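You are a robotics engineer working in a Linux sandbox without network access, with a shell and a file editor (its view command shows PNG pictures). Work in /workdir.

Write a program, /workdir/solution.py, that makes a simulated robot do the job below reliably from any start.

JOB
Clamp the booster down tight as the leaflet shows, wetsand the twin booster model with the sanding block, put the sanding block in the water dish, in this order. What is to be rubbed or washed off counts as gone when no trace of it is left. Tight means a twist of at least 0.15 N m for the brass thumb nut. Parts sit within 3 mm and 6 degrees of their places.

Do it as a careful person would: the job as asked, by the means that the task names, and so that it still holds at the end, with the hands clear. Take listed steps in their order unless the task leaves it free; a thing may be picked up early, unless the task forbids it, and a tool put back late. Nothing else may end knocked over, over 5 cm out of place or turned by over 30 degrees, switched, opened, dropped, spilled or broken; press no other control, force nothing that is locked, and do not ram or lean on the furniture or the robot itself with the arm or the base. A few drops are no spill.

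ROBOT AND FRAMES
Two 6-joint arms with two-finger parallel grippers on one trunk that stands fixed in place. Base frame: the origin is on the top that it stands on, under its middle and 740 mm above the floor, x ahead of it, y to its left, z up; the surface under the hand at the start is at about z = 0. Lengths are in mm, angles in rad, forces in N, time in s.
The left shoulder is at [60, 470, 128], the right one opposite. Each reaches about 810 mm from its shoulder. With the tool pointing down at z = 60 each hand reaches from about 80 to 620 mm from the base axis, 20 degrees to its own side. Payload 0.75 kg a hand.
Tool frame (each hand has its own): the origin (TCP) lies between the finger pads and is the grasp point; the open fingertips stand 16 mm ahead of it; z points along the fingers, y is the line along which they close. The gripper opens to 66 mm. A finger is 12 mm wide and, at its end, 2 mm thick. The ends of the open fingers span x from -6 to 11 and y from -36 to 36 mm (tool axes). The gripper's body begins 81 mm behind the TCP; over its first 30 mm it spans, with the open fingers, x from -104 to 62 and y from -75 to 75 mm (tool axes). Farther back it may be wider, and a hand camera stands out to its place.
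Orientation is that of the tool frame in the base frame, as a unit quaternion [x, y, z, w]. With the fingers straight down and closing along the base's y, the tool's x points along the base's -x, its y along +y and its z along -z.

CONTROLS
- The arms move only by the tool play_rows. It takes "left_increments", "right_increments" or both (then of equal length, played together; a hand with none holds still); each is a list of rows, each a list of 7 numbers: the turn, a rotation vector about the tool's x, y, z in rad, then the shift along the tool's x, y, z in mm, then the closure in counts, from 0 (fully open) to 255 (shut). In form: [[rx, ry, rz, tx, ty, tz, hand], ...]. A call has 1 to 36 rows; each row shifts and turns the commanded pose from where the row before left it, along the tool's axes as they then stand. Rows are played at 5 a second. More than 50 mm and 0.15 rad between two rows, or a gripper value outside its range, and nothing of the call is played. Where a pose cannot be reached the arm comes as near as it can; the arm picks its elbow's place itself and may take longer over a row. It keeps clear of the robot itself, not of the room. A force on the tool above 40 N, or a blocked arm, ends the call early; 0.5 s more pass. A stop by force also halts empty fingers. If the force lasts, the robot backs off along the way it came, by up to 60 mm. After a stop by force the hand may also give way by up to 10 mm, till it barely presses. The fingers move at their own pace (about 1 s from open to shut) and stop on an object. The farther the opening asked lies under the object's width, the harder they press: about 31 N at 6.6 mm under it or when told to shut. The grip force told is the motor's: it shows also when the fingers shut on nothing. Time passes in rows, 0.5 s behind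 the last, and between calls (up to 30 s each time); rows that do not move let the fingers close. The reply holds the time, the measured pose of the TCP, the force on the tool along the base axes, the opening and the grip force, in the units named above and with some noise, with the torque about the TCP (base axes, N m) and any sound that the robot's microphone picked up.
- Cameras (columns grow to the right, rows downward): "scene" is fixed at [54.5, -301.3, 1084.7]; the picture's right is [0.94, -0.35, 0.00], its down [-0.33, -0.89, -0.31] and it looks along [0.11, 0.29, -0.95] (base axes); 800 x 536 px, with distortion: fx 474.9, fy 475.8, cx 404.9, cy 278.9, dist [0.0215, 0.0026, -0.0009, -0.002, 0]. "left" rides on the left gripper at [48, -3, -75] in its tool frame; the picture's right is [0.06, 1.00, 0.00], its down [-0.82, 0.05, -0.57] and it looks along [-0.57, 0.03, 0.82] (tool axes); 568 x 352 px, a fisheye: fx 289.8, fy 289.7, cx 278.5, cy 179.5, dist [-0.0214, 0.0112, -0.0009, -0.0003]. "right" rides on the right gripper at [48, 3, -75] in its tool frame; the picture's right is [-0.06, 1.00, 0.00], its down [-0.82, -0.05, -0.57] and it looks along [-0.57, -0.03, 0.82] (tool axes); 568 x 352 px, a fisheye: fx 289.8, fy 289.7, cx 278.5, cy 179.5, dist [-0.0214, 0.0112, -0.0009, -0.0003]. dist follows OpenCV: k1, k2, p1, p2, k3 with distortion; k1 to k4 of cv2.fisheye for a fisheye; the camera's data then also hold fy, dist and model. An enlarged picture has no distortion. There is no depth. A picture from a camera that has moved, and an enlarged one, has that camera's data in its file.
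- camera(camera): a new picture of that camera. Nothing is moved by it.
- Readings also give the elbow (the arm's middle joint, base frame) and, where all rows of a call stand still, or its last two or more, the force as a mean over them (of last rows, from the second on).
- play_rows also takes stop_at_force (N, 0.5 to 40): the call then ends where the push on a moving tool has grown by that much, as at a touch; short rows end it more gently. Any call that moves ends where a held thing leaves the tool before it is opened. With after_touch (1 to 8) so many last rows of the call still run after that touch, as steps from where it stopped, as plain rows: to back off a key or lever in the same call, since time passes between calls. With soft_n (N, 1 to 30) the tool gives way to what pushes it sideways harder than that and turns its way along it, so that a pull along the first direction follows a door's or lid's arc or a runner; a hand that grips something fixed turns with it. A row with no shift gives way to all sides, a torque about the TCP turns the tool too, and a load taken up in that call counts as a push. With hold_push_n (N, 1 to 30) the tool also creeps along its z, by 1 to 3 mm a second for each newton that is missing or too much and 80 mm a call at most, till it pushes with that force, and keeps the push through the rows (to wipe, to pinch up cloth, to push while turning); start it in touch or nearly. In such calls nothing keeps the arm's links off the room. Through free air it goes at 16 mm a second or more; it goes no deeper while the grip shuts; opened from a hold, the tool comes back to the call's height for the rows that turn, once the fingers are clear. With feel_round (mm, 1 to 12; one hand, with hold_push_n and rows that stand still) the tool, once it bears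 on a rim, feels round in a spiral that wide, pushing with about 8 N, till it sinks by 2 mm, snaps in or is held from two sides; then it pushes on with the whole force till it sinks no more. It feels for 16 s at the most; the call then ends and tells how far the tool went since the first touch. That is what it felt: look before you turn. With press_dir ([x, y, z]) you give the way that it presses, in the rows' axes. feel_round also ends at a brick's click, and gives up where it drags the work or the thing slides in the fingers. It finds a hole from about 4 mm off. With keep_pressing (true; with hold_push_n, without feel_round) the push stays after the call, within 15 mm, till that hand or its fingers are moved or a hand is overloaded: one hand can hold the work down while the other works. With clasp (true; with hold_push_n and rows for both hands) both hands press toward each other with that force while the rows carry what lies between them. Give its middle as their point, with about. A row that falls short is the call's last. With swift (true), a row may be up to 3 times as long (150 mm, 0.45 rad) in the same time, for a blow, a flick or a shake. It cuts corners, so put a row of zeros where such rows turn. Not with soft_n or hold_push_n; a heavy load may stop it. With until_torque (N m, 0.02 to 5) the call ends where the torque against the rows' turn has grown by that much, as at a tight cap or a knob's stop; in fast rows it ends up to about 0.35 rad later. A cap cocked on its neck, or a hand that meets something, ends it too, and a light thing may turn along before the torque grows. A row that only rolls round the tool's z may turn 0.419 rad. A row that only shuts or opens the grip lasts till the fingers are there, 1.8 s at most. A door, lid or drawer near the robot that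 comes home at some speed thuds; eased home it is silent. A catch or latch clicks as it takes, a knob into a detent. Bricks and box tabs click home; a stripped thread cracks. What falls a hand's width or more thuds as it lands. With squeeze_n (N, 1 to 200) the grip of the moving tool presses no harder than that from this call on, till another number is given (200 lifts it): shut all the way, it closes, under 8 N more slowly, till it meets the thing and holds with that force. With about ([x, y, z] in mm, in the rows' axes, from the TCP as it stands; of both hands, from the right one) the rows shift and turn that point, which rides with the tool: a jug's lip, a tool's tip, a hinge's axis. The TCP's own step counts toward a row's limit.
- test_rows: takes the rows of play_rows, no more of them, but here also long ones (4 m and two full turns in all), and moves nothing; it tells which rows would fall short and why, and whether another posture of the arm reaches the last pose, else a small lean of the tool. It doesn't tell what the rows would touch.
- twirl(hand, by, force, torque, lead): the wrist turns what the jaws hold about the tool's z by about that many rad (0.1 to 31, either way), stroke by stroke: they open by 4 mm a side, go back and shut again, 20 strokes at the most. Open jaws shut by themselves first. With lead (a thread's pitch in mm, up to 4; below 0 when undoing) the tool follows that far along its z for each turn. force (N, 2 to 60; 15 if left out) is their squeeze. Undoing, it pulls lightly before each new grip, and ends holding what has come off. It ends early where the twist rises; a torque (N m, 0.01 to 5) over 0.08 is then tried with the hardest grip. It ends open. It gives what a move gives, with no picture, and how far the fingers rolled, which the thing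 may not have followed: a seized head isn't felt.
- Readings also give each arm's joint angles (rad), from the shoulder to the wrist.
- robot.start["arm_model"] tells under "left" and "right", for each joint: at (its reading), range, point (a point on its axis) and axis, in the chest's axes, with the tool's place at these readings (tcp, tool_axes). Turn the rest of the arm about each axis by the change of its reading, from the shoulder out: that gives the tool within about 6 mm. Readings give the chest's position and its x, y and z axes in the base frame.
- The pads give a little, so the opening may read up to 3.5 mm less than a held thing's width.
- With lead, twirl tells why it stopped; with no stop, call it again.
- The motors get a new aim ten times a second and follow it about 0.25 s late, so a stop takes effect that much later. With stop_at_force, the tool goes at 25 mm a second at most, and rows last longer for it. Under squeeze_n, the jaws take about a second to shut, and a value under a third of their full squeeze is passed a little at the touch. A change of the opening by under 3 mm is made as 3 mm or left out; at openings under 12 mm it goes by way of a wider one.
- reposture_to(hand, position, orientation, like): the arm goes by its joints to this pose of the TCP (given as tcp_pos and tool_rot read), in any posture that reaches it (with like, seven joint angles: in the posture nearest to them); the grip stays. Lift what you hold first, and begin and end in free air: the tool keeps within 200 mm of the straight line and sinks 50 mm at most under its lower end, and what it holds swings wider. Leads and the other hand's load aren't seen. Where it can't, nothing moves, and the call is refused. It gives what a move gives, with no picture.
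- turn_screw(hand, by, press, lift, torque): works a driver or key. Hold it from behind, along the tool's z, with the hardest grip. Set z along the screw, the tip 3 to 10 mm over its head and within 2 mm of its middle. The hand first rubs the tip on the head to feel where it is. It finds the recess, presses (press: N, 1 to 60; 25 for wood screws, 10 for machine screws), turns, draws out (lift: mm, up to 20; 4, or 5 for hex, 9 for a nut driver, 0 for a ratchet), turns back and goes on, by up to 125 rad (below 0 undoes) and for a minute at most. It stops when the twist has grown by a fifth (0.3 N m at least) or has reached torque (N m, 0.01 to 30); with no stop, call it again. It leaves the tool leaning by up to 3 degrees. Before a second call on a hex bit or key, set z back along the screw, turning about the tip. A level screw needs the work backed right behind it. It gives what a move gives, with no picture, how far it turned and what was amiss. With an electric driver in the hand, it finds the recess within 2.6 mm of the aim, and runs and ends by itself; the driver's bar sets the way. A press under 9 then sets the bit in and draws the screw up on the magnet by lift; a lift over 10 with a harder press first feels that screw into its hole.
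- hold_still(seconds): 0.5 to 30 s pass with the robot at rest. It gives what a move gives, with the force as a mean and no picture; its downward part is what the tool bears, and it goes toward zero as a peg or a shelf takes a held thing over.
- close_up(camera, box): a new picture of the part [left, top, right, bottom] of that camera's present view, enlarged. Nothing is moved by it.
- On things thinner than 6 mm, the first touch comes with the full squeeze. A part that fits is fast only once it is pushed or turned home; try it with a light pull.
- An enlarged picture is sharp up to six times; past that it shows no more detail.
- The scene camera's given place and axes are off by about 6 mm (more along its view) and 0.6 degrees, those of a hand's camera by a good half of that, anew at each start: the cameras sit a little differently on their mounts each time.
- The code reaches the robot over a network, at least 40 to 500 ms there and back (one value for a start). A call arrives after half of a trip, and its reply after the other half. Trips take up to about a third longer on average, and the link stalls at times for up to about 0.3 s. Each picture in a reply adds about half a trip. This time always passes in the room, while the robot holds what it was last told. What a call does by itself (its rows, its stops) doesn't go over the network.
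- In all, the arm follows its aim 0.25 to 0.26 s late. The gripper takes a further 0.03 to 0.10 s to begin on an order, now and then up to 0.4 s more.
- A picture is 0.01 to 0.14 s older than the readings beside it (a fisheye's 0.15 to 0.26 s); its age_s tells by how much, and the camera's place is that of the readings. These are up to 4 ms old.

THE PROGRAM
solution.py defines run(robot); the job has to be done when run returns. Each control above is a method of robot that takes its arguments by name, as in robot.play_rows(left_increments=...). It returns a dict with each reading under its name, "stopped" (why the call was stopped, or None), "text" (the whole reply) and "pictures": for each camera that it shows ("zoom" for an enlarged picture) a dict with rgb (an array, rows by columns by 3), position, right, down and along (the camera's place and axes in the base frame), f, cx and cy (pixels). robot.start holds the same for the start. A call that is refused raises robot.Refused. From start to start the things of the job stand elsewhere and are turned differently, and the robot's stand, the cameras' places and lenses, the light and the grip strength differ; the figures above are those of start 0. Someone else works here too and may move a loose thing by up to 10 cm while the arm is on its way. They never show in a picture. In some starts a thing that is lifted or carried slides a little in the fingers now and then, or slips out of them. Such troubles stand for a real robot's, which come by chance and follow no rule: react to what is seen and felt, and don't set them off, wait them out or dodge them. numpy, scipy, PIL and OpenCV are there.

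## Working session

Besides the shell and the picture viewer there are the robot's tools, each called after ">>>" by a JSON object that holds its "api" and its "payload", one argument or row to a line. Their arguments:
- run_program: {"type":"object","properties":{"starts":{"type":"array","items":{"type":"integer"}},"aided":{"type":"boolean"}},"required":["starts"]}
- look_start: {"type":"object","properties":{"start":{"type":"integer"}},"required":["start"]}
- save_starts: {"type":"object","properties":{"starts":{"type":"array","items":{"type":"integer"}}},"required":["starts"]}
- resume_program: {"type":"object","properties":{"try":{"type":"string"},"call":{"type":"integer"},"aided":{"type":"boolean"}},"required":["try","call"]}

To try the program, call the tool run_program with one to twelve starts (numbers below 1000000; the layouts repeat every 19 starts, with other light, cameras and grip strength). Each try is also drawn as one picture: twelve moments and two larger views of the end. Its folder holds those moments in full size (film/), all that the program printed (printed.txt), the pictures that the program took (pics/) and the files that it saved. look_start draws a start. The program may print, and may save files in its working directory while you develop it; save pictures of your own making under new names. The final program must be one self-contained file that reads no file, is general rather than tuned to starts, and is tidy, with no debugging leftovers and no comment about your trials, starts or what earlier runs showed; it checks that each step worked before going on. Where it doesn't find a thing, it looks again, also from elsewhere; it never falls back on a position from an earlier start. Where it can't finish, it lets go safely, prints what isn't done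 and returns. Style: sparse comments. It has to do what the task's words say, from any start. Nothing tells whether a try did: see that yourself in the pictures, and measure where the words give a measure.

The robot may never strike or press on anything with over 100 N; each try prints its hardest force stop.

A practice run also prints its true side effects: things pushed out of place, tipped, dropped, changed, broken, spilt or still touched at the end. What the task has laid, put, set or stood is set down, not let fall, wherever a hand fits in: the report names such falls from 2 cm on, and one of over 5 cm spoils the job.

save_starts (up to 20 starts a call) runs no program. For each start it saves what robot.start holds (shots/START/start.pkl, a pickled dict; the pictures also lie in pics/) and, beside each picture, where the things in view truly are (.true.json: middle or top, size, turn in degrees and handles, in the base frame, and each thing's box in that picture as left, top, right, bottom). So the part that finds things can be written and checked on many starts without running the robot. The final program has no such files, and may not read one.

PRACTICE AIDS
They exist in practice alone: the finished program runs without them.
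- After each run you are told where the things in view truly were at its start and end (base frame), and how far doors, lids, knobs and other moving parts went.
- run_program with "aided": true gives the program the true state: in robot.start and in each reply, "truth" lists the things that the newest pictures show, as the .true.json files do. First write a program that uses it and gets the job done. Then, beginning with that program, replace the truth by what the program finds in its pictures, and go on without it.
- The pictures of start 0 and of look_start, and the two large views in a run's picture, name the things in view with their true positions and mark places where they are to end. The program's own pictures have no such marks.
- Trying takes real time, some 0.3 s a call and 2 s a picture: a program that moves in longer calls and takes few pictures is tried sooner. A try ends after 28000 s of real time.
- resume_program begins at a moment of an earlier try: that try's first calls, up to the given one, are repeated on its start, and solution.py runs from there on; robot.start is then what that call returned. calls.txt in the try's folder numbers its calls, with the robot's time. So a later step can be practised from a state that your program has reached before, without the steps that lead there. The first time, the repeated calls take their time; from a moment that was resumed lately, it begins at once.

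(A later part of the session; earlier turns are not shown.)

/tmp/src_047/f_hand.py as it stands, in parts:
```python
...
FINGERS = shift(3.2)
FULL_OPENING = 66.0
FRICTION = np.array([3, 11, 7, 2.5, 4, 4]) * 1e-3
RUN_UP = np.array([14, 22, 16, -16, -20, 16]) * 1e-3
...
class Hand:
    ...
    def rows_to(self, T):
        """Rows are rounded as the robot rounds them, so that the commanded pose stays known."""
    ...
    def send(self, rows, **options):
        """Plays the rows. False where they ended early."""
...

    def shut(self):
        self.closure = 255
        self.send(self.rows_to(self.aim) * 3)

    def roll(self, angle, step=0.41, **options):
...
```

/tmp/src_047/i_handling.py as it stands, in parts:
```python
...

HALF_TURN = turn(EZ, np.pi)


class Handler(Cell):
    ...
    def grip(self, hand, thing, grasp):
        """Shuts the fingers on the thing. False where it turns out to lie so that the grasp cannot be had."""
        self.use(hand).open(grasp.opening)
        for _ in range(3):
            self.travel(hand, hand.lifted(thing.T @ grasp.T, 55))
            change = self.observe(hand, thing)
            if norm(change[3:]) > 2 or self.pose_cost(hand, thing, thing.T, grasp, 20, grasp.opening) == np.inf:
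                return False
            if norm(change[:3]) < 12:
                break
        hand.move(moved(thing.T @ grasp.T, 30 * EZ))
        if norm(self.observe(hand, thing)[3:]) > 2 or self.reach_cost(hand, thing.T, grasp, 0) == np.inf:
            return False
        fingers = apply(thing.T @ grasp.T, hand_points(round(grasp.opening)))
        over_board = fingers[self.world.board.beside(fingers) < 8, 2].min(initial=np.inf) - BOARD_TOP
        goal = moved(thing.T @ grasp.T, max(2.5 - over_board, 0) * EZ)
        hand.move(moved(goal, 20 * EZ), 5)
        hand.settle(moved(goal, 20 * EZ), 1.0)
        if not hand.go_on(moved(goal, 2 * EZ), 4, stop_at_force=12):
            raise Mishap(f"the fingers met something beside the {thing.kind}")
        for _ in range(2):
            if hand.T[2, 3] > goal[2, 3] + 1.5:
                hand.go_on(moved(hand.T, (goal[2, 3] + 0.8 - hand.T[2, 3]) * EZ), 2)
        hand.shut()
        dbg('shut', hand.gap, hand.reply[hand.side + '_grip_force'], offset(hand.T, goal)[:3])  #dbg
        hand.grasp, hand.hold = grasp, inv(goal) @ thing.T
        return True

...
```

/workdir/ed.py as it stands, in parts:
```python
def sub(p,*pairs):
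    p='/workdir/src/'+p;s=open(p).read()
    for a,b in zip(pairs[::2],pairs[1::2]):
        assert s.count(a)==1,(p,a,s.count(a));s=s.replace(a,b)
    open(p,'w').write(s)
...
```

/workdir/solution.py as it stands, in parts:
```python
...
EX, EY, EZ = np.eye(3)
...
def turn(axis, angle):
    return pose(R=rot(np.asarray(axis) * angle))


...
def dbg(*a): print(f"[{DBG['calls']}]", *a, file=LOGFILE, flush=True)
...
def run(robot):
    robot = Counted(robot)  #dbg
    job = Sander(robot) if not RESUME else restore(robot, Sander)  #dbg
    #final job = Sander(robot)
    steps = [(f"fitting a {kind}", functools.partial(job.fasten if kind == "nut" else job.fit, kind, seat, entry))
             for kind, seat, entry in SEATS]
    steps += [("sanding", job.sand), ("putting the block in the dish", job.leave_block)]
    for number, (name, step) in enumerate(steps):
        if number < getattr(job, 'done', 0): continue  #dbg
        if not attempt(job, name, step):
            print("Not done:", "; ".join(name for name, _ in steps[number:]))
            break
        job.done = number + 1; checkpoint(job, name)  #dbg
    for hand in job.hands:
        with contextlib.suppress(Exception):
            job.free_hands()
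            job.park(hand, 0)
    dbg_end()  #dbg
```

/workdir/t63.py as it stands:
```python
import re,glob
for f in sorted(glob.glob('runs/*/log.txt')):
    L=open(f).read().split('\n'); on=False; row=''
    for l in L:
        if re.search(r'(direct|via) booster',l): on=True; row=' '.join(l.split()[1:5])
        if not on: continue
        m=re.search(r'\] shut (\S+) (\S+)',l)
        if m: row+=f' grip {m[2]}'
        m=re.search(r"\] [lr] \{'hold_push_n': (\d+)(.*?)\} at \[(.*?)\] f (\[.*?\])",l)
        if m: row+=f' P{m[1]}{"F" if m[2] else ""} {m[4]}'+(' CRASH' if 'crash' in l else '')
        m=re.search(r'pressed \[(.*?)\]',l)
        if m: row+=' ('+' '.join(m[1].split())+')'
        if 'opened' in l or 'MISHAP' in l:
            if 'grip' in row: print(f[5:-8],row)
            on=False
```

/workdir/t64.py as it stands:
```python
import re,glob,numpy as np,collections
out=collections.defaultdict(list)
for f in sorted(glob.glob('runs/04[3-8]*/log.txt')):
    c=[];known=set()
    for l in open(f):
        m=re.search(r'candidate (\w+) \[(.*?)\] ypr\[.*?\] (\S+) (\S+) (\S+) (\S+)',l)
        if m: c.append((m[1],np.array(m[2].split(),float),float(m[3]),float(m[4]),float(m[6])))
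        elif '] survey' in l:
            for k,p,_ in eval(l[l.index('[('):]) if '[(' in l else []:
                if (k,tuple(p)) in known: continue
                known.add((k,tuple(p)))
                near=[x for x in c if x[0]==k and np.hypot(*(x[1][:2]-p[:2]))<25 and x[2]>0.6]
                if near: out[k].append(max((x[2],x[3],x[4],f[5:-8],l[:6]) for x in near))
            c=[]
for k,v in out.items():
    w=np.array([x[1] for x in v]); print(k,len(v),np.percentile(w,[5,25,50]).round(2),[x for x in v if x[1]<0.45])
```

```bash
cd /workdir && python t63.py | tail -70 | cut -c1-220; python t64.py | cut -c1-700
```

```text
021_start1 direct booster right 0 grip 31.9
022_start1 via booster left 0 grip 32.0 P3 [0.2, 0.4, 2.5]
022_start1 direct booster right 0 grip 31.4 P5 [2.1, 1.9, 5.3] (-0.5 1.9 3.7 0.7 -0.2 -0.1)
036_start101 direct booster right 20 grip 26.9 P5 [-1.8, -1.6, 7.2] (-0.8 0.6 14.6 -0.4 0.2 -0.2) P5 [-1.9, -1.3, 6.5] (-1. 0.6 14.5 -0.4 0.2 -0.2) P5F [0.2, -0.5, 2.4] (-1.1 0.5 3.8 -0.1 0.8 -0.1)
036_start110 direct booster left -10 grip 29.5 P5 [-0.9, 2.9, 5.8] (-0.6 -0.1 2.4 -0.1 -0.2 0.)
041_start120 direct booster right 20 grip 32.5 P5 [0.0, -0.4, 2.7] (-1.9 0.1 13.5 -0.5 0.1 0.3) P5 [0.9, 0.2, 3.1] (-0.8 0.4 4. -0.3 -0.1 0.3)
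041_start21 direct booster left 0 grip 32.5 P5 [0.2, 0.5, 5.5] (-0.6 -1.4 4.8 -0.3 -0. 0.) P5 [-0.3, 1.1, 5.5] (-0.6 -1.4 4.8 -0.3 -0. 0.) P5F [4.0, -6.3, 4.4] (-1.7 1.3 4.9 -0.5 -1. 0.1) P5 [5.0, -9.4, 4.2] (-1.7 1.5 4.
041_start21 direct booster left 0 grip 33.1 P5 [-1.3, 0.4, 6.0] (-0.6 -0.5 4.2 -0.2 -0.2 0.1)
043_start109 direct booster left 0 grip 23.8
043_start109 direct booster left 0 grip 24.0
043_start109 direct booster left 0 grip 23.8
043_start114 via booster left 0 grip 33.7 P3 [-2.7, 4.3, 3.0]
043_start114 direct booster right 0 grip 33.1 P5 [0.7, -1.3, 3.7] (-0.1 -0.4 4.1 0.1 -0.2 -0.1)
043_start117 direct booster right 20 grip 22.6 P5 [-1.4, -0.6, 5.5] (-0.3 1.3 4.2 0.2 -0.2 -0.3)
043_start118 direct booster left 0 grip 33.3
043_start118 direct booster left 0 grip 33.5
043_start118 direct booster left 0 grip 33.2 P5 [1.4, -1.1, 4.6] (0.3 -1.1 13.1 -0.3 -0.2 0.3) P5 [0.5, -1.5, 7.8] (-0. -0.3 12.1 -0.2 -0.2 0.4) P5F [1.1, -2.2, 0.9] CRASH (-9.2 5.6 6.5 0.1 -0.1 -0.8)
043_start119 direct booster left 0 grip 26.4 P5 [-2.4, 2.6, 6.2] (-3.6 -2.2 6.2 -0.4 -0.4 -0.) P5 [-3.2, 1.6, 6.7] (-3.6 -2.2 6.2 -0.4 -0.4 -0.) P5F [-2.1, 8.4, 7.5] (-5. 1. 5.5 -0.3 -0.9 -0.)
043_start123 direct booster left 10 grip 32.5 P5 [0.0, 0.8, 4.7] (0.9 -2.1 0.1 -0.7 -0.4 -0.1)
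043_start130 direct booster left 0 grip 23.6
043_start130 direct booster right 0 grip 23.0 P5 [1.1, 2.4, 6.9] (0.4 1.6 0.9 0.5 -0.3 -0.1)
043_start131 direct booster left 0 grip 33.2 P5 [-3.9, 3.5, 5.7] (-3.9 -2.2 3.7 0.2 0. -0.1)
043_start132 direct booster left 0 grip 33.1 P5 [-1.3, 2.5, 5.4] (-1.1 -2.2 5.4 -0.4 -0.1 0.1)
043_start202 direct booster left 20 grip 27.1 P5 [1.2, -0.3, 7.4] (1.4 1.4 18.1 0. -0.3 0.2) P5 [0.9, 2.0, 5.0] (1.4 1.3 18.1 0. -0.3 0.2) P5F [0.9, -4.0, 2.8] (-1.8 4.9 9.5 -0.3 -0.1 0.3) P5 [-0.1, -3.2, 7.3] (-1.8 4.6 
043_start202 direct booster right 0 grip 26.7 P5 [0.2, 0.6, 5.2] (-1.3 1.4 4.7 -0.1 0. 0.3)
043_start222 direct booster left 0 grip 30.9 P5 [-3.1, 0.9, 3.0] (-2. -0.8 12.8 -0.1 -0. -0.) P5 [-4.8, 4.3, 2.7] (-3.6 -1.9 10.5 -0.2 0.1 -0.9) P5F [1.2, -4.2, 2.6] (-3.7 -4.3 4.4 -0.3 -0. -0.7)
044_start305 via booster left 0 grip 25.2 P3 [-1.5, 2.9, 1.4]
044_start305 direct booster right 0 grip 25.6 P3 [0.3, 1.2, 7.4] (-0.1 0.3 4.3 0.2 -0.1 0.)
044_start306 direct booster left 0 grip 20.7 P3 [-0.5, 2.3, 4.4] (-0.1 -0.4 3.1 0. -0.2 0.)
044_start307 direct booster right 20 grip 23.9 P3 [2.1, 1.4, 7.5] (-0.7 0.2 3.5 0. -0.1 -0.3)
044_start308 direct booster left 0 grip 28.7 P3 [-0.3, 1.2, 5.9] (-0.1 -0.5 4.8 0.1 0.1 -0.1)
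044_start311 direct booster right 10 grip 32.9 P3 [0.5, 0.8, 6.8] (-0.6 -0.2 2.1 -0.1 -0.2 0.1)
044_start312 via booster left 0 grip 32.7 P3 [0.2, -0.7, 4.6]
044_start312 direct booster right 0 grip 33.3 P3 [1.6, 2.2, 3.3] (-0.9 0.2 7.7 -0.2 -0. -0.4) P3 [1.1, 1.7, 4.0] (-1.1 0.1 4.7 -0.2 -0. -0.1)
044_start314 direct booster left 0 grip 19.6 P3 [-1.2, 4.0, 2.0] (-0.5 -0.4 4.6 0.1 0.1 0.1)
044_start315 direct booster left 20 grip 26.2 P3 [-0.2, 3.0, 2.6] (0.9 -0.3 11.8 -0.2 0. 0.3) P3 [-1.8, 4.1, 4.4] (0.4 -0.4 9.3 -0.3 0.2 0.4) P3 [-0.9, 2.4, 5.7] (0.3 -0.4 9. -0.3 0.3 0.5) P3 [-1.7, 3.9, 5.3] (0.2 -0.4 9
044_start315 direct booster right 0 grip 26.0 P3 [-0.4, 0.8, 11.8] (0. 0.1 3.3 -0.1 -0.1 0.3)
044_start316 direct booster left 20 grip 32.8 P3 [-0.5, -2.4, 9.0] (0.7 -1. 7.4 -0.3 -0.1 0.2) P3 [-0.2, 2.8, 4.6] (0.7 -1.1 7.3 -0.3 -0.1 0.1) P3 [-1.3, 1.4, 5.3] (0.7 -1. 7.2 -0.3 -0.1 0.1)
044_start317 direct booster left 0 grip 33.4 P3 [-1.5, 1.9, 3.6] (0.1 -1.4 4.4 -0.2 -0.2 0.3)
044_start318 direct booster left 0 grip 24.8 P3 [0.2, 2.9, 1.6] (-0. -0.7 3.7 0. 0.1 0.1)
044_start319 direct booster left -10 grip 32.7 P3 [-0.1, 1.2, 4.1] (-0.1 -0.3 3.1 -0.5 -0.2 0.)
045_start306 direct booster left 0 grip 20.1 P3 [0.1, 2.6, 2.3] (0. 0.8 3. -0.2 -0.1 0.1)
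045_start307 direct booster right 20 grip 24.1 P3 [5.0, 3.6, 7.1] (-0.6 0.6 4.8 -0. -0. 0.)
045_start308 direct booster left 0 grip 28.9 P3 [-0.4, 2.4, 4.9] (0.6 -0.1 4.4 -0.4 0. 0.1)
045_start314 direct booster left 0 grip 19.9 P3 [-1.3, 2.2, 2.0] (-0.3 0.3 3.8 0. 0.1 0.3)
045_start317 direct booster left 0 grip 33.6 P3 [0.3, 0.7, 2.7] (-0.4 -0.7 3.3 -0.6 -0.2 0.2)
045_start318 direct booster left 0 grip 24.8 P3 [-0.6, 1.5, 3.0] (-2.1 -1.8 3.8 -0.3 -0.2 0.1)
045_start323 via booster left 0 grip 32.9 P3 [-2.7, 4.3, 2.6]
045_start323 direct booster right 0 grip 33.5 P3 [0.7, 0.2, 3.2] (-0.4 -0.1 5.3 -0.1 0.1 -0.)
045_start328 direct booster left 0 grip 33.8 P3 [-0.4, 3.1, 2.8] (-0.4 -0.8 3.4 -0.2 -0.3 0.1)
045_start329 direct booster right 20 grip 25.6 P3 [0.5, 0.9, 1.3] (-0.5 -0.5 7.2 -0.1 -0.1 -0.1) P3 [1.0, 0.2, 4.7] (-0.3 -0. 4. -0.1 -0.1 -0.2)
045_start332 direct booster left 10 grip 33.3 P3 [-0.7, 1.4, 2.8] (0.7 -0.3 3.9 -0.4 -0.3 0.)
045_start339 direct booster left 0 grip 33.5 P3 [1.8, -2.5, 4.7] (0.8 -0.6 16.9 -0.4 0. 0.6) P3 [2.0, -2.4, 6.9] (0.9 -0.7 15.3 -0.4 0. 0.6) P3 [0.3, -1.0, 4.2] (0.8 -0.4 14.4 -0.4 -0.1 0.4) P3 [0.2, -1.6, 5.3] (0.8 -0.4
045_start339 direct booster left 0 grip 33.5 P3 [-0.1, -0.3, 6.4] (0.6 -1.5 3.7 0.3 -0.2 0.2)
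045_start340 direct booster left 0 grip 33.0 P3 [-0.3, 1.2, 4.0] (-0.8 -1.2 3.3 -0.3 -0.1 -0.1)
048_start400 via booster left 0 grip 30.5 P3 [0.0, 1.5, 4.3]
048_start400 direct booster right 0 grip 31.4 P3 [1.1, 1.8, 2.6] (-0.1 0.1 6. -0.1 -0.2 -0.1)
048_start401 direct booster left 0 grip 21.0
048_start401 direct booster left 0 grip 21.1 P3 [-0.6, 1.7, 4.9] (-0.2 -0.2 3.3 -0.1 0. 0.1)
048_start402 direct booster right 20 grip 22.9 P3 [1.1, -0.4, 5.8] (-0.2 -0.5 4.2 -0. -0.3 -0.1)
048_start403 direct booster left 0 grip 33.1 P3 [0.5, 1.6, 4.1] (-0.3 -0.5 4.1 -0.3 -0. -0.2)
048_start404 direct booster left 0 grip 24.0 P3 [0.0, -1.1, 7.5] (-0.6 -0.9 4.4 -0. 0.1 -0.1)
048_start405 direct booster right 20 grip 31.6 P3 [-0.7, 0.6, 2.2] (0.3 0. 7.5 -0.1 0.3 -0.1) P3 [-0.3, -0.3, 4.1] (-0.5 0.5 3.4 0.1 0.1 0.2)
048_start406 direct booster right 20 grip 22.1 P3 [2.8, 2.6, 8.5] (0.1 0.3 2.6 0.1 -0.2 0.2)
048_start407 via booster left 0 grip 33.1 P3 [-1.0, 2.1, 3.5]
048_start407 direct booster right 0 grip 32.3 P3 [2.0, 2.5, 3.9] (-0.2 -0. 2.3 0.1 -0.3 -0.3)
048_start408 direct booster left 10 grip 24.8 P3 [-1.3, 3.4, 3.0] (0.8 -0.7 3.9 -0.4 -0.2 0.1)
048_start409 direct booster left 0 grip 32.9 P3 [-0.3, -0.3, -0.3] CRASH (0.3 -1.4 3. -0.1 -0.2 0.2)
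048_start410 direct booster left 20 grip 30.0 P3 [-1.1, 2.1, 2.8] (1.4 0.4 9.9 0.1 -0.2 -0.1) P3 [-1.4, 2.1, 2.5] (1.2 0.2 8.4 0.1 -0.1 -0.) P3 [-1.0, 2.7, 6.0] (1. 0.1 7.7 0.1 0. -0.1) P3 [-0.5, 1.9, 5.0] (0.8 0.2 7.3 0
048_start411 direct booster left 20 grip 33.4 P3 [0.5, -1.9, 6.7] (1.1 -0.1 5. -0. -0.4 0.3)
booster 62 [0.36 0.58 0.67] [(0.76, 0.41, 0.5, '043_start109', '[75] s'), (0.73, 0.36, 0.5, '043_start109', '[433] '), (0.7, 0.39, 0.5, '043_start109', '[542] '), (0.69, 0.37, 0.5, '043_start115', '[74] s'), (0.7, 0.36, 0.5, '043_start115', '[114] '), (0.69, 0.36, 0.5, '043_start115', '[154] '), (0.7, 0.36, 0.5, '043_start115', '[234] '), (0.7, 0.37, 0.5, '043_start115', '[274] '), (0.77, 0.44, 0.5, '048_start400', '[75] s')]
saddle 164 [0.68 0.76 0.8 ] [(0.67, 0.39, 0.52, '044_start306', '[128] '), (0.68, 0.38, 0.52, '045_start306', '[128] ')]
bar 114 [0.55 0.68 0.73] [(0.66, 0.42, 0.63, '043_start117', '[245] '), (0.61, 0.31, 0.47, '048_start400', '[467] '), (0.61, 0.3, 0.47, '048_start400', '[512] '), (0.61, 0.31, 0.47, '048_start400', '[556] ')]
block 70 [0.51 0.75 0.83] []
nut 118 [0.6  0.67 0.73] []
dish 60 [0.58 0.64 0.69] []
plate 45 [0.62 0.71 0.73] []
```

```bash
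cd /workdir && cp -r src /tmp/src_048 && cat > /tmp/e1.py <<'EOF'
import sys; sys.path.insert(0,'/workdir')
from ed import sub, block
sub('f_hand.py','''    def shut(self):
        self.closure = 255
        self.send(self.rows_to(self.aim) * 3)
''','''    def shut(self, squeeze=FULL_SQUEEZE):
        self.closure = 255
        self.send(self.rows_to(self.aim) * 3, squeeze_n=squeeze)
''','FULL_OPENING = 66.0\n','FULL_OPENING, FULL_SQUEEZE = 66.0, 200\n')
sub('i_handling.py','''        hand.shut()
        dbg('shut',''','''        hand.shut(BOOSTER_SQUEEZE if thing.kind == "booster" else FULL_SQUEEZE)
        dbg('shut',''','HALF_TURN = turn(EZ, np.pi)\n','HALF_TURN = turn(EZ, np.pi)\nBOOSTER_SQUEEZE = 18\n')
EOF
python /tmp/e1.py && python build.py runs/048_start409/ck_271.pkl && sed -i 's/^        job.done = number + 1; checkpoint(job, name)  #dbg/        job.done = number + 1; checkpoint(job, name)\n        if number == 4: break/' solution.py && grep -n "number == 4" solution.py
```

```text
2238 lines
2234:        if number == 4: break
```

>>> {"api": "resume_program", "payload": {
  "try": "048_start409",
  "call": 271
}}

```text
start 409: the program ran to its end; ended at 645 s after 128 calls; force stops 0; side effects: none; picture: runs/049_start409/film.png
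truly, at the start (base frame, mm): cradle plate middle [271.0, -73.0, 52.0], turned 27.0 degrees; twin booster model middle [420.0, 210.0, 24.0], turned -91.0 degrees; blue saddle middle [296.0, 121.0, 19.0], turned -68.0 degrees; blue saddle middle [311.0, 186.0, 19.0], turned -110.0 degrees; blue saddle middle [168.0, 198.0, 11.0], turned -157.0 degrees; orange clamp bar middle [177.0, 338.0, 15.0], turned -81.0 degrees; orange clamp bar middle [61.0, 241.0, 11.0], turned -65.0 degrees; brass thumb nut middle [458.0, -167.0, 16.0], turned 132.0 degrees; brass thumb nut middle [349.0, -391.0, 16.0], turned -13.0 degrees; sanding block middle [274.0, -231.0, 20.0], turned -30.0 degrees; wet dish top [260.0, -347.0, 13.0], turned -91.0 degrees; sanding board middle [350.0, -39.0, 4.0], turned -91.0 degrees; water dish middle [260.0, -347.0, 24.0], turned -91.0 degrees; cradle leaflet middle [642.0, -39.0, 133.0], turned -89.0 degrees; folded blue t-shirt middle [387.0, 540.0, 31.0], turned -89.0 degrees; folded blue t-shirt middle [397.0, 545.0, 10.0], turned -91.0 degrees
truly, at the end (base frame, mm): cradle plate middle [269.0, -71.0, 52.0], turned 29.0 degrees; twin booster model middle [270.0, -70.0, 53.0], turned 29.0 degrees; blue saddle middle [269.0, -71.0, 35.0], turned -151.0 degrees; blue saddle middle [187.0, -116.0, 35.0], turned 29.0 degrees; blue saddle middle [351.0, -25.0, 35.0], turned -151.0 degrees; orange clamp bar middle [177.0, 338.0, 15.0], turned -82.0 degrees; orange clamp bar middle [187.0, -116.0, 70.0], turned -151.0 degrees; brass thumb nut middle [458.0, -167.0, 16.0], turned 132.0 degrees; brass thumb nut middle [350.0, -391.0, 16.0], turned -13.0 degrees; sanding block middle [274.0, -231.0, 20.0], turned -30.0 degrees; wet dish top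 [260.0, -348.0, 13.0], turned -91.0 degrees; folded blue t-shirt middle [387.0, 540.0, 31.0], turned -89.0 degrees; water dish middle [260.0, -348.0, 24.0], turned -91.0 degrees; folded blue t-shirt middle [397.0, 545.0, 10.0], turned -91.0 degrees
fitting a booster: the booster is not where it was seen
```

```bash
cd /workdir && cut -c1-200 runs/049_start409/log.txt | head -80
```

```text
[271] direct booster left 0 5.738403717847847
[276] fit plate 0.79/0.47 [277.1 -68.2   8.6] ypr[30.3 -0.  -0.4] moved [ 0.1 -0.1 -0.3]
[281] seams 1 3.6 0.8 next 0.1
[281] fit booster 0.27/0.43 [412.7 218.8   2.7] ypr[-90.6   5.5  13.1] moved [-16.4   3.6  -5.5]
[281] MISHAP fitting a booster Mishap('the booster is not where it was seen') 
[302]   candidate booster [336.9 258.3   9.7] ypr[-89.4   0.8  -0.2] 0.85 0.69 0.95 0.5
[302]   candidate booster [336.9 344.9   8.9] ypr[90.4 -0.4  0. ] 0.43 0.08 0.95 0.5
[302]   candidate booster [334.3 109.8  15.2] ypr[-89.2   2.2  -1.4] 0.3 0.21 0.95 0.5
[302] survey 0 [('plate', [277.0, -68.0, 52.0], 1.0), ('saddle', [277.0, -68.0, 33.0], 1.0), ('saddle', [359.0, -20.0, 33.0], 1.0), ('saddle', [195.0, -116.0, 33.0], 1.0), ('block', [279.0, -231.0, 20
[302] direct booster left 0 5.59571072708154
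[308] fit plate 0.79/0.47 [277.4 -68.4   8.7] ypr[30.2 -0.1 -0.5] moved [ 0.3 -0.2  0. ]
[313] seams 1 1.4 3.8 next -0.7
[313] fit booster 0.77/0.43 [326.3 259.    9.6] ypr[-87.8   0.4   3.7] moved [-12.8  -0.3   4.9]
[315] seams 1 -1.0 7.1 next -0.5
[315] fit booster 0.66/0.49 [326.1 259.1   8.6] ypr[-87.7   1.    4. ] moved [-0.2  0.1 -0.9]
[317] seams 1 -1.8 6.7 next -0.2
[317] fit booster 0.69/0.47 [326.6 258.9   8. ] ypr[-87.7   0.7   6. ] moved [ 0.5 -0.2 -0.6]
[320] settle 1 [-0.1 -0.1 -1.9  0.1 -0.   0.2]
[321] l {'stop_at_force': 12} at [346.6 237.9  35.5] f [0.2, -0.7, 3.0] gap 39.5 
[323] l {'squeeze_n': 18} at [345.9 238.4  31.5] f [0.4, -0.8, 2.7] gap 29.5 
[323] shut 29.5 15.4 [-1.7  1.1 -0.5]
[326] seams 1 -1.4 7.4 next -0.6
[326] fit booster 0.64/0.40 hold [-0.6 -0.7 -1.   2.5 -0.8 -0.3]
[330] seams 1 -1.0 4.2 next -0.4
[330] fit booster 0.72/0.40 hold [-1.2 -0.8 -1.1  2.9 -0.7 -0.3]
[335] settle 4 [-0.5  0.6  1.5  0.  -0.3 -0.3]
[336] l {'stop_at_force': 10} at [283.8 -39.1  80.2] f [3.0, -7.6, 1.5] gap 29.4 
[341] settle 4 [ 0.6  1.7 -0.6  0.4  0.2  0.3]
[342] l {'hold_push_n': 3} at [284.1 -36.9  61.1] f [-1.8, 5.9, 0.5] gap 29.4 
[342] pressed [-0.1  1.4  3.8  0.   0.1  0.5]
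[343] opened [-0.2  0.9 -1.3]
[344] resynced [ 0.1  0.3 -1.5]
[345] rose [-0.5 -1.   0.4]
[346] rose [ 0.1 -2.8  3.7]
[347] fit booster 0.58/0.50 seat [0.9 1.  2.4 1.2 0.4 0.1]
[347] CHECKPOINT fitting a booster t 551.0 cpu 8
[347] direct bar left -20 5.251878462237203
[352] fit bar 0.79/0.57 [ 58.2 239.6  -1.8] ypr[117.1  -3.4   0.6] moved [ -6.3 -10.1  -4.4]
[354] fit bar 0.86/0.60 [ 58.8 238.5  -1.8] ypr[117.   -0.1   0.8] moved [ 0.7 -0.2 -1.8]
[356] fit bar 0.86/0.60 [ 58.8 238.6  -1.6] ypr[117.    0.    0.8] moved [ 0.8  0.5 -1.6]
[359] settle 1 [-0.2 -0.4  0.2  0.1  0.2  0.2]
[360] l {'stop_at_force': 12} at [ 56.9 238.8  32.5] f [-0.7, -1.9, 2.5] gap 30.4 
[362] l {'squeeze_n': 200} at [ 56.8 238.7  30.6] f [-0.4, -2.0, 5.2] gap 13.2 
[362] shut 13.2 32.9 [-0.6  0.8 -0.3]
[365] fit bar 0.88/0.50 hold [-0.3  0.2  1.1 -0.   1.2  0.1]
[369] fit bar 0.83/0.50 hold [-0.3  0.1  1.   0.1  1.4  0. ]
[369] fit plate 0.51/0.18 [278.7 -68.3   9.3] ypr[29.9  0.2  0. ] moved [1.3 0.1 0.6]
[371] fit bar 0.85/0.50 hold [-0.3  0.1  1.   0.1  1.4  0. ]
[371] fit plate 0.54/0.19 [278.7 -68.3   9.3] ypr[30.1  0.  -0. ] moved [ 0.  0. -0.]
[376] settle 4 [-0.4 -1.8 -0.1 -0.1 -0.3  0.3]
[377] l {'hold_push_n': 5} at [ 194.5 -116.7  115.8] f [0.7, -1.7, 10.2] gap 13.2 
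[377] pressed [-0.6 -2.9 26.3 -0.5 -0.5  0. ]
[378] l {'hold_push_n': 5} at [ 194.4 -116.8  115.8] f [-1.2, 1.5, 7.2] gap 13.2 
[378] pressed [-0.7 -3.  26.3 -0.5 -0.5  0. ]
[379] l {'hold_push_n': 5, 'feel_round': 4} at [ 192.8 -111.5   90.8] f [-0.3, 1.2, 2.1] gap 13.2 the left tool went since the first touch: [-1.4, 5.2, -24.9] stopped in row 6 (left hand): it sank and
[379] pressed [-2.1  2.3  1.3 -0.5 -0.7  0.5]
[380] opened [-0.  -0.   0.1]
[381] resynced [ 0.   0.3 -1.2]
[382] rose [-1.   0.8 -3.8]
[383] rose [-0.   0.1 -5.7]
[384] fit bar 0.91/0.56 seat [ 0.2  0.1  2.2  0.7 -0.2  0.3]
[384] CHECKPOINT fitting a bar t 620.0 cpu 11
[399] END t 645.2 cpu 11
```

```bash
cd /workdir && grep -n "" runs/048_start400/log.txt | awk -F'[][]' '{n=$2+0; if (n>=415 && n<=640) print}' | cut -c1-190 | grep -v "survey" | head -150; cat runs/048_start400/printed.txt
```

```text
260:[415] l {'hold_push_n': 3} at [159.2  77.6  30.8] f [-0.3, 2.6, 2.0] gap 13.3 
261:[415] set down, above by -0.4875673490860777
262:[416] opened [-0.   0.1 -0.1]
263:[417] resynced [-0.   0.2 -0.5]
264:[418] rose [-0.8 -1.  -1. ]
265:[419] rose [-1.1 -2.   1.1]
266:[419] direct bar right 0 2.9499999999999673
267:[427] fit bar 0.21/0.62 [152.9  80.   -3.3] ypr[ 0.2 -0.  -2.4] moved [-6.5  0.5 -2.8]
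268:[427] MISHAP fitting a bar Mishap('the bar is not where it was seen') 
269:[449]   candidate bar [208.4 312.6   1.3] ypr[  0.  -13.1  -0.3] 0.55 0.51 0.67 0.5
270:[449]   candidate bar [209.3 264.  -10.1] ypr[-180.    14.6    0.4] 0.59 0.28 0.67 0.47
271:[449]   candidate bar [241.7 345.3   8.2] ypr[89.8  7.9 -0.4] 0.5 0.27 0.67 0.46
272:[449]   candidate bar [ 375.1 -121.5    9.4] ypr[28.   2.5 -0.6] 0.2 0.06 0.65 0.21
273:[449]   candidate bar [209.7 163.4 -13. ] ypr[-180.    13.4   -1.6] 0.6 0.3 0.61 0.47
275:[467]   candidate bar [ 189.2 -208.6   12.4] ypr[89.5 -9.7 -1.7] 0.51 0.28 0.77 0.52
276:[467]   candidate bar [ 158.1 -170.5   15.4] ypr[-6.2 -4.9  3.4] 0.35 0.27 0.67 0.48
277:[467]   candidate bar [ 172.8 -164.4   41.1] ypr[-179.5    5.4   -6.8] 0.44 0.27 0.67 0.34
278:[467]   candidate bar [ 209.2 -403.5    5.2] ypr[179.9  13.3   0.5] 0.61 0.31 0.63 0.47
279:[467]   candidate bar [180.8 -80.2  10.6] ypr[-3.1 -6.4  1.4] 0.34 0.21 0.66 0.62
281:[467] via bar right 0 [ 260. -280.    8.] ypr[90.  0.  0.]
282:[472] fit bar 0.39/0.64 [ 211.5 -392.3    7.2] ypr[179.7  14.   -0.7] moved [ 2.9 11.2  0.2]
283:[472] MISHAP fitting a bar Mishap('the bar is not where it was seen') 
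284:[494]   candidate bar [208.2 312.    0.3] ypr[-180.    13.4    0.9] 0.55 0.51 0.67 0.5
285:[494]   candidate bar [209.1 268.8 -11.2] ypr[-179.9   14.4    0.9] 0.57 0.26 0.68 0.47
286:[494]   candidate bar [ 365.6 -100.6    8.7] ypr[25.7  0.2  1.9] 0.22 0.11 0.59 0.23
287:[494]   candidate bar [285.6 497.4   1.4] ypr[24.2 -4.7  5. ] 0.29 0.27 0.44 0.51
288:[494]   candidate bar [207.9 283.1  -6.1] ypr[-179.8   14.5   -0.3] 0.53 0.19 0.67 0.47
290:[512]   candidate bar [ 189.5 -208.3   10.8] ypr[89.5 -9.1 -1.5] 0.5 0.29 0.77 0.53
291:[512]   candidate bar [ 154.7 -179.1   16.7] ypr[-0.8 -3.3  2.4] 0.35 0.32 0.67 0.55
292:[512]   candidate bar [ 209.4 -403.6    4.5] ypr[ -0.  -13.1  -0.8] 0.61 0.3 0.63 0.47
293:[512]   candidate bar [ 242.5 -435.     6.1] ypr[91.9 -8.8 -7.3] 0.41 0.33 0.76 0.47
294:[512]   candidate bar [ 229.3 -207.4   17.3] ypr[73.5 -6.4 -0.2] 0.17 0.15 0.77 0.31
296:[512] MISHAP fitting a bar Mishap('no hand can bring the bar to its place') 
297:[521] fit plate 0.57/0.39 [ 276.8 -150.2    7. ] ypr[ 0.7 -0.5  0.4] moved [-1.4  0.1 -0.8]
298:[539]   candidate dish [211.3 468.7  -1.1] ypr[-1.4 -0.  -5.6] 0.09 0.03 0.73 0.5
299:[539]   candidate dish [332.1 509.6  -1.7] ypr[ 3.9 -6.4 -0.6] 0.29 0.15 0.49 0.5
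300:[539]   candidate dish [  52.5 -244.5   -1.3] ypr[ 5.3 -7.7 -6.3] 0.14 0.06 0.83 0.5
301:[539]   candidate block [496.5  -3.4   6.1] ypr[133.4   0.9  -0.2] 0.29 0.19 1.0 0.36
302:[539]   candidate block [ 431.8 -400.3    3.9] ypr[108.9   1.4  -6.4] 0.24 0.09 1.0 0.32
303:[539]   candidate block [  78.  -308.2   12.5] ypr[ -1.1   0.6 -64.8] 0.49 0.45 1.0 0.31
304:[539]   candidate block [ 249.8 -119.2   43. ] ypr[-93.8  -2.4 177.2] 0.27 0.14 1.0 0.01
305:[539]   candidate block [533.3 202.5   7.5] ypr[90.4 -0.5 -0.3] 0.31 0.22 1.0 0.33
306:[539]   candidate nut [481.1  12.4  11.9] ypr[-0.6  0.1 -0. ] 0.67 0.64 0.85 0.47
307:[539]   candidate nut [ 421.8 -376.4    8.7] ypr[0.4 0.6 0.1] 0.44 0.34 0.86 0.31
308:[539]   candidate nut [ 424.4 -382.4   28. ] ypr[-178.8   -0.6 -179.8] 0.33 0.19 0.91 0.3
309:[539]   candidate nut [289.  466.5   4.4] ypr[-2.2 17.7 -9.7] 0.32 0.17 0.81 0.03
310:[539]   candidate nut [286.8 499.1   7.9] ypr[ 8.7 75.5 -1.8] 0.41 0.36 0.63 0.0
311:[539]   candidate nut [559.2 161.7   5.3] ypr[ 68.9 -77.7   0.7] 0.51 0.27 1.0 0.03
312:[539]   candidate bar [209.2 307.3 -12.3] ypr[  0.1 -13.9  -0.1] 0.56 0.31 0.67 0.53
313:[539]   candidate bar [207.7 265.3  -4.7] ypr[  0.  -14.6  -0.1] 0.54 0.23 0.67 0.46
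314:[539]   candidate bar [364.9 -97.2  12.2] ypr[25.4 -1.6 -0.5] 0.22 0.1 0.65 0.24
315:[539]   candidate bar [281.  496.3   1.3] ypr[16.1 -6.9  2.6] 0.27 0.21 0.45 0.69
316:[539]   candidate bar [209.4 163.4 -12.9] ypr[-180.    13.4   -1.6] 0.6 0.3 0.61 0.47
318:[556]   candidate dish [ 260.9 -374.4    9.9] ypr[ 0.1 -0.6  0.6] 0.68 0.66 1.0 0.5
319:[556]   candidate dish [321.3 343.8   4.1] ypr[ 2.5  0.4 -0.7] 0.06 0.02 1.0 0.5
320:[556]   candidate dish [ 252.4 -267.6   -5. ] ypr[ 0.4 -5.5  1. ] 0.18 0.12 1.0 0.5
321:[556]   candidate block [ 121.1 -256.8   -0.1] ypr[140.7  -5.6  -3.8] 0.8 0.77 1.0 0.62
322:[556]   candidate block [ 168.1 -200.7   41. ] ypr[   1.4    0.1 -172.4] 0.62 0.48 1.0 0.04
323:[556]   candidate block [ 559.1 -231.6   -0.5] ypr[102.1 -10.3 -11. ] 0.61 0.41 0.77 0.04
324:[556]   candidate block [ 122.7 -169.7    2.6] ypr[ 45.7 -11.9  14.6] 0.4 0.26 1.0 0.06
325:[556]   candidate block [ 59.7 317.9  12.7] ypr[ 0.9  0.5 65.5] 0.46 0.42 1.0 0.19
326:[556]   candidate nut [485.2   0.9  11.4] ypr[0.8 0.8 0.5] 0.57 0.48 0.85 0.48
327:[556]   candidate nut [200.8 -65.2  24.9] ypr[172.9 -88.6 177.3] 0.35 0.1 0.91 0.15
328:[556]   candidate nut [182.8 -78.1  14.5] ypr[ -9.3 -86.1  -4.4] 0.48 0.06 0.91 0.05
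329:[556]   candidate nut [ 163.5 -180.3   24. ] ypr[ 179.8  -83.4 -178.7] 0.52 0.03 0.91 0.0
330:[556]   candidate nut [ 111.6 -284.4   25.6] ypr[49.5 74.2  0.3] 0.55 0.11 1.0 0.49
331:[556]   candidate bar [ 189.7 -210.5   14.9] ypr[ 87.8 -10.1  -6.3] 0.49 0.2 0.73 0.53
332:[556]   candidate bar [ 158.4 -169.4   12.3] ypr[-5.9 -4.5  3.1] 0.36 0.27 0.67 0.48
333:[556]   candidate bar [ 209.3 -404.     4.6] ypr[ -0.1 -13.1  -1. ] 0.61 0.31 0.62 0.47
334:[556]   candidate bar [ 242.5 -435.3    6.2] ypr[92.1 -9.1 -7.5] 0.4 0.32 0.76 0.47
335:[556]   candidate bar [ 219.6 -208.    13. ] ypr[110.8  -2.7  -1.4] 0.15 0.1 0.76 0.53
337:[567]   candidate nut [471.4 465.1   3.7] ypr[87.5 43.2 -1.2] 0.49 0.23 1.0 0.01
338:[567]   candidate nut [156.4 154.3   2.3] ypr[  0.  -48.3  -0.2] 0.37 0.19 0.91 0.07
339:[567]   candidate nut [131.2  98.4   4.5] ypr[-98.   85.1 -10.9] 0.47 0.37 0.91 0.12
340:[567]   candidate nut [ 146.  -254.1    4.4] ypr[-1.4 -8.2  9.7] 0.27 0.23 0.87 0.27
341:[567]   candidate nut [ 108.8 -267.2   19.4] ypr[-43.6 -88.8   2.1] 0.27 0.04 0.91 0.43
343:[580]   candidate nut [ 428.5 -381.9    9.6] ypr[ 0.3 -2.6  3.9] 0.54 0.42 0.77 0.43
344:[580]   candidate nut [ 168.1 -239.6   30.1] ypr[ 44.6 -45.3   3.4] 0.42 0.16 0.91 0.45
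345:[580]   candidate nut [142.4  99.5  -3. ] ypr[ -3.3 -47.2   2.6] 0.45 0.11 0.91 0.1
346:[580]   candidate nut [ 390.1 -128.4   12.6] ypr[-156.    85.4 -157.3] 0.48 0.17 0.91 0.0
347:[580]   candidate nut [ 147.8 -193.8   10.8] ypr[  0.3 -46.1  -0. ] 0.49 0.25 0.91 0.11
349:[591]   candidate nut [ 195.1 -335.7    3.7] ypr[ 15.2 -89.9 -12.1] 0.55 0.11 1.0 0.26
350:[591]   candidate nut [298.2 496.8  -1.9] ypr[ 0.4 -5.   6. ] 0.16 0.1 0.68 0.0
351:[591]   candidate nut [ 137.9 -253.2    8.3] ypr[ 35.5 -41.5  -1.6] 0.52 0.08 0.95 0.34
352:[591]   candidate nut [124.9 141.9  25.3] ypr[178.8  89.6 177.9] 0.5 0.08 0.91 0.34
353:[591]   candidate nut [140.9 110.   29.7] ypr[  2.5 -86.3  -1.6] 0.49 0.3 0.91 0.32
355:[602]   candidate nut [ 423.5 -386.    10.4] ypr[0.8 1.7 0.8] 0.68 0.63 0.77 0.44
356:[602]   candidate nut [480.9   7.1  23.5] ypr[-33.1  87.5   3.4] 0.44 0.1 0.91 0.37
357:[602]   candidate nut [511.7  43.4  18.6] ypr[151.9 -78.6 179.7] 0.44 0.07 0.91 0.14
358:[602]   candidate nut [144.2  91.9   7.4] ypr[-146.1  -89.6  147.8] 0.54 0.28 0.91 0.15
359:[602]   candidate nut [ 140.9 -272.8   10. ] ypr[-46.6 -71.8   6.1] 0.52 0.46 0.91 0.62
361:[602] MISHAP fitting a bar Mishap('no hand can bring the bar to its place') 
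362:[606] MISHAP fitting a bar Mishap('no hand can bring the bar to its place') 
363:[615] fit plate 0.57/0.38 [ 277.  -150.2    7. ] ypr[ 0.6 -0.6  0.5] moved [0.1 0.1 0. ]
364:[633]   candidate dish [209.9 470.4  11.1] ypr[-1.1 -0.3 -1.7] 0.14 0.03 0.7 0.5
365:[633]   candidate dish [336.9 506.8  -9.4] ypr[  3.6 -10.3  -1.7] 0.31 0.18 0.52 0.5
366:[633]   candidate dish [247.7 304.4   4.4] ypr[-6.4 -5.1  0.5] 0.17 0.13 1.0 0.5
367:[633]   candidate block [500.6  -7.6   4.5] ypr[132.9   7.2  -1.6] 0.29 0.22 1.0 0.33
368:[633]   candidate block [  78.4 -307.6   12.9] ypr[ -1.    0.6 -64.5] 0.48 0.44 1.0 0.32
369:[633]   candidate block [ 431.7 -400.1    4.8] ypr[111.1   2.1  -1.8] 0.24 0.09 1.0 0.32
370:[633]   candidate block [ 250.1 -119.9   42.6] ypr[-92.5  -3.3 178.2] 0.27 0.15 1.0 0.01
371:[633]   candidate block [534.  202.2   7.2] ypr[90.9 -1.  -1. ] 0.3 0.22 1.0 0.33
372:[633]   candidate nut [481.6  11.8  11.5] ypr[-0.3 -0.   0.1] 0.67 0.64 0.85 0.46
373:[633]   candidate nut [ 421.6 -376.     8.8] ypr[-0.5  0.2  0. ] 0.45 0.38 0.86 0.32
374:[633]   candidate nut [289.4 466.4   4.1] ypr[-2.  17.9 -9.8] 0.31 0.18 0.81 0.03
375:[633]   candidate nut [288.4 499.4   5.1] ypr[ 9.7 74.7 -1.8] 0.4 0.34 0.64 0.0
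376:[633]   candidate nut [559.9 161.3   4.8] ypr[ 67.2 -78.    2.6] 0.51 0.27 1.0 0.03
377:[633]   candidate nut [124.3 187.1  12.9] ypr[ 144.4  -72.8 -177.6] 0.47 0.21 0.91 0.03
378:[633]   candidate bar [209.3 307.4 -12.3] ypr[-179.9   14.    -0.6] 0.56 0.32 0.67 0.52
379:[633]   candidate bar [209.3 268.5 -11.6] ypr[-179.9   14.3    1.4] 0.56 0.24 0.67 0.47
380:[633]   candidate bar [240.2 345.4  10.8] ypr[89.9  7.7  2.7] 0.49 0.28 0.67 0.45
381:[633]   candidate bar [ 366.6 -104.6    5.3] ypr[27.   1.7  1.2] 0.22 0.11 0.59 0.23
382:[633]   candidate bar [286.4 497.6   0.4] ypr[24.2 -4.6  4.7] 0.28 0.26 0.45 0.52
fitting a bar: the bar is not where it was seen
fitting a bar: the bar is not where it was seen
fitting a bar: no hand can bring the bar to its place
fitting a bar: no hand can bring the bar to its place
fitting a bar: no hand can bring the bar to its place
fitting a bar: no hand can bring the bar to its place
fitting a bar: no hand can bring the bar to its place
```

```bash
cd /workdir && for s in 401 402 403 404 405 406 407 408 410 411; do echo == $s; cat runs/048_start$s/printed.txt; done; cat src/c_vision.py
```

```text
== 401
fitting a saddle: the right arm was stopped on its way
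fitting a booster: the left arm was stopped on its way
fitting a booster: the booster is not where it was seen
== 402
fitting a saddle: the saddle is not where it was seen
fitting a saddle: the right arm was stopped on its way
sanding: the right arm was stopped on its way
== 403
fitting a nut: the right arm cannot go straight there
== 404
fitting a saddle: the saddle is not where it was seen
== 405
== 406
fitting a saddle: the fingers met something beside the saddle
fitting a nut: the nut is not where it was seen
== 407
== 408
== 410
== 411


# ---------------------------------------------------------------- pictures

class View:
    """One picture with its camera. T is the camera's pose in the base frame."""

    def __init__(self, pic):
        u, _, vt = np.linalg.svd(np.column_stack([pic["right"], pic["down"], pic["along"]]))
        self.T = pose(pic["position"], u @ vt)
        self.rgb = np.asarray(pic["rgb"])
        self.size = np.array(self.rgb.shape[1::-1])
        self.f = np.array([pic["f"], pic.get("fy", pic["f"])], float)
        self.c = np.array([pic["cx"], pic["cy"]], float)
        self.model, self.dist = pic.get("model"), pic.get("dist")
        self.blockers = []

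    def pixels(self, P):
        """Pixels of points given in the base frame."""
        C = (np.asarray(P, float) - self.T[:3, 3]) @ self.T[:3, :3]
        xy = C[..., :2] / np.maximum(C[..., 2:], 1e-3)
        if self.model == "fisheye":
            r = np.maximum(norm(xy), 1e-9)[..., None]
            a = np.arctan(r)
            xy = xy * a * np.polyval([*self.dist[::-1], 1], a * a) / r
        elif self.model:
            k1, k2, p1, p2, k3 = self.dist
            x, y = xy[..., 0], xy[..., 1]
            r2 = x * x + y * y
            k = np.polyval([k3, k2, k1, 1], r2)
            xy = np.stack([x * k + 2 * p1 * x * y + p2 * (r2 + 2 * x * x),
                           y * k + 2 * p2 * x * y + p1 * (r2 + 2 * y * y)], -1)
        return xy * self.f + self.c

    def under(self, uv, z):
        """The points at height z that the pixels show, in a picture without distortion."""
        rays = np.concatenate([(uv - self.c) / self.f, np.ones_like(uv[..., :1])], -1) @ self.T[:3, :3].T
        return self.T[:3, 3] + rays * (z - self.T[2, 3]) / rays[..., 2:]

    def inside(self, uv, margin=2):
        return ((uv >= margin) & (uv <= self.size - 1 - margin)).all(-1)

    def scale(self, p):
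        """Pixels per mm near the point p."""
        return self.f[0] / max((p - self.T[:3, 3]) @ self.T[:3, 2], 20.0)

    def hidden(self, P):
        out = np.zeros(len(P), bool)
        for shape, T, grow in self.blockers:
            out |= shape.hides(apply(inv(T), P), apply(inv(T), self.T[:3, 3]), grow)
        return out

    def smooth(self):
        return cv2.GaussianBlur(self.rgb.astype(np.float32), (0, 0), 0.7)


def enlarged(robot, camera, low, high):
    box = np.clip([low, high], 0, np.shape(robot.start["pictures"][camera]["rgb"])[1::-1])
    return View(robot.close_up(camera=camera, box=box.astype(int).ravel().tolist())["pictures"]["zoom"])


def tones(rgb):
    """Log brightness and two log colour ratios: a shadow changes little but the first."""
    return np.log(rgb + 28) @ np.array([[1 / 3, 1.6, 0], [1 / 3, -1.6, 1.2], [1 / 3, 0, -1.2]], np.float32)


def sample(image, uv):
    uv = uv.astype(np.float32)
    return cv2.remap(image, uv[..., 0], uv[..., 1], cv2.INTER_LINEAR, borderMode=cv2.BORDER_REPLICATE)


def edge_points(view, shape, T, count=420, cut=True):
    """Evenly spread visible edge points (shape frame), their tangents and weights."""
    eye = apply(inv(T), view.T[:3, 3])
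    a, b, weight = shape.seen_edges(eye)
    span = norm(np.cross(b - a, unit((a + b) / 2 - eye))) / norm((a + b) / 2 - eye) * weight
    total = np.r_[0, np.cumsum(span)]
    at = (np.arange(count) + 0.5) / count * total[-1]
    i = np.clip(np.searchsorted(total, at) - 1, 0, len(a) - 1)
    P = a[i] + (b - a)[i] * ((at - total[i]) / np.maximum(span[i], 1e-12))[:, None]
    world, keep = apply(T, P), ~shape.hides(P, eye)
    if cut:
        keep &= view.inside(view.pixels(world), 3) & ((world - view.T[:3, 3]) @ view.T[:3, 2] > 15) & ~view.hidden(world)
    return P[keep], unit(b - a)[i][keep], np.minimum(weight[i][keep], 1.0)


def enough(view, shape, T, count):
    """How many edge points to ask for, so that about count of them are in sight."""
    return int(count / np.clip(len(edge_points(view, shape, T, 100)[0]) / 80, 0.2, 1))


def edge_frames(view, T, P, tangent):
    uv = view.pixels(apply(T, P))
    along = unit(view.pixels(apply(T, P + 0.1 * tangent)) - uv)
    return uv, along, along[:, ::-1] * [1, -1]


def edge_peaks(view, uv, along, across, reach, gains, keep=4):
    """The clearest picture edges across each model edge: signed distances (px) and clarity (0 to 1)."""
    s = np.arange(-reach - 2, reach + 3, dtype=float)
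    grid = uv[:, None] + s[None, :, None] * across[:, None]
    lines = [sample(view.smooth, grid + k * along[:, None]) for k in (-1.5, 0, 1.5)]
    mean = sum(lines) / 3
    step, tone = norm(mean[:, 2:] - mean[:, :-2]), tones(mean)
    before, here, after = step[:, :-2], step[:, 1:-1], step[:, 2:]
    contrast = norm((tone[:, 3:-1] - tone[:, 1:-3]) * gains)
    sideways = norm((tones(lines[2]) - tones(lines[0]))[:, 2:-2] * gains)
    strength = np.maximum(contrast - 0.7 * sideways - 0.012, 0) * ((here >= before) & (here > after))
    fine = 0.5 * (before - after) / np.minimum(before - 2 * here + after, -1e-9)
    place = s[2:-2] + np.clip(fine, -0.5, 0.5)
    best = np.argsort(-strength, axis=1)[:, :keep]
    strength = np.take_along_axis(strength, best, 1)
    return np.take_along_axis(place, best, 1), strength ** 2 / (strength ** 2 + 0.07 ** 2)


def pixel_rates(view, T, P, across):
    """How far each edge point moves across its edge (px) per unit of a nudge of T."""
    world = apply(T, P)
    uv = view.pixels(world)
    rates = np.stack([((view.pixels(world + 0.05 * e) - uv) * across).sum(1) / 0.05 for e in np.eye(3)], 1)
    return np.c_[rates, np.cross(world - T[:3, 3], rates)]


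class Fit:
    """A pose, the share of its edges found (in all, and in the worst direction) and in sight, and its information."""

    def __init__(self, T, score=0.0, worst=0.0, sight=0.0, info=None):
        self.T, self.score, self.worst, self.sight, self.info = T, score, worst, sight, info


def fit_edges(view, shape, T, prior, reaches=(16, 8, 4, 3), anchor=None, count=420):
    """Refines the pose T on the picture's edges. prior: 6 x 6 information of the offset from the anchor."""
    anchor = T if anchor is None else anchor
    count = enough(view, shape, T, count)
    for reach in reaches:
        P, tangent, weight = edge_points(view, shape, T, count)
        if len(P) < 12:
            return Fit(T)
        uv, along, across = edge_frames(view, T, P, tangent)
        place, clarity = edge_peaks(view, uv, along, across, reach, shape.gains, 4 if reach < 10 else 6)
        J, x, start = pixel_rates(view, T, P, across), np.zeros(6), offset(T, anchor)
        for sigma in np.geomspace(reach * 0.55, max(reach * 0.16, 0.6), 7):
            miss = place - (J @ x)[:, None]
            like = clarity * np.exp(-0.5 * (miss / sigma) ** 2)
            share = like / (like.sum(1, keepdims=True) + 0.15) * weight[:, None] * 0.2 / sigma ** 2
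            H = (J * share.sum(1)[:, None]).T @ J + prior
            x = x + np.linalg.solve(H, J.T @ (share * miss).sum(1) - prior @ (start + x))
        T = nudged(T, x)
    miss = place - (J @ x)[:, None]
    hit = (clarity * np.exp(-0.5 * (miss / 1.0) ** 2)).max(1)
    ways = np.arange(12) * np.pi / 12
    facing = (across @ [np.cos(ways), np.sin(ways)]) ** 4 * weight[:, None] + 1e-6
    return Fit(T, hit @ weight / weight.sum(), (hit @ facing / facing.sum(0)).min(), len(P) / count, H)


def belief(mm, degrees, axes=np.eye(3)):
    """Information matrix from standard deviations along the given axes."""
    sigma = np.r_[np.broadcast_to(mm, 3), np.broadcast_to(degrees, 3) * DEG]
    both = np.kron(np.eye(2), axes)
    return both @ np.diag(sigma ** -2.0) @ both.T
```

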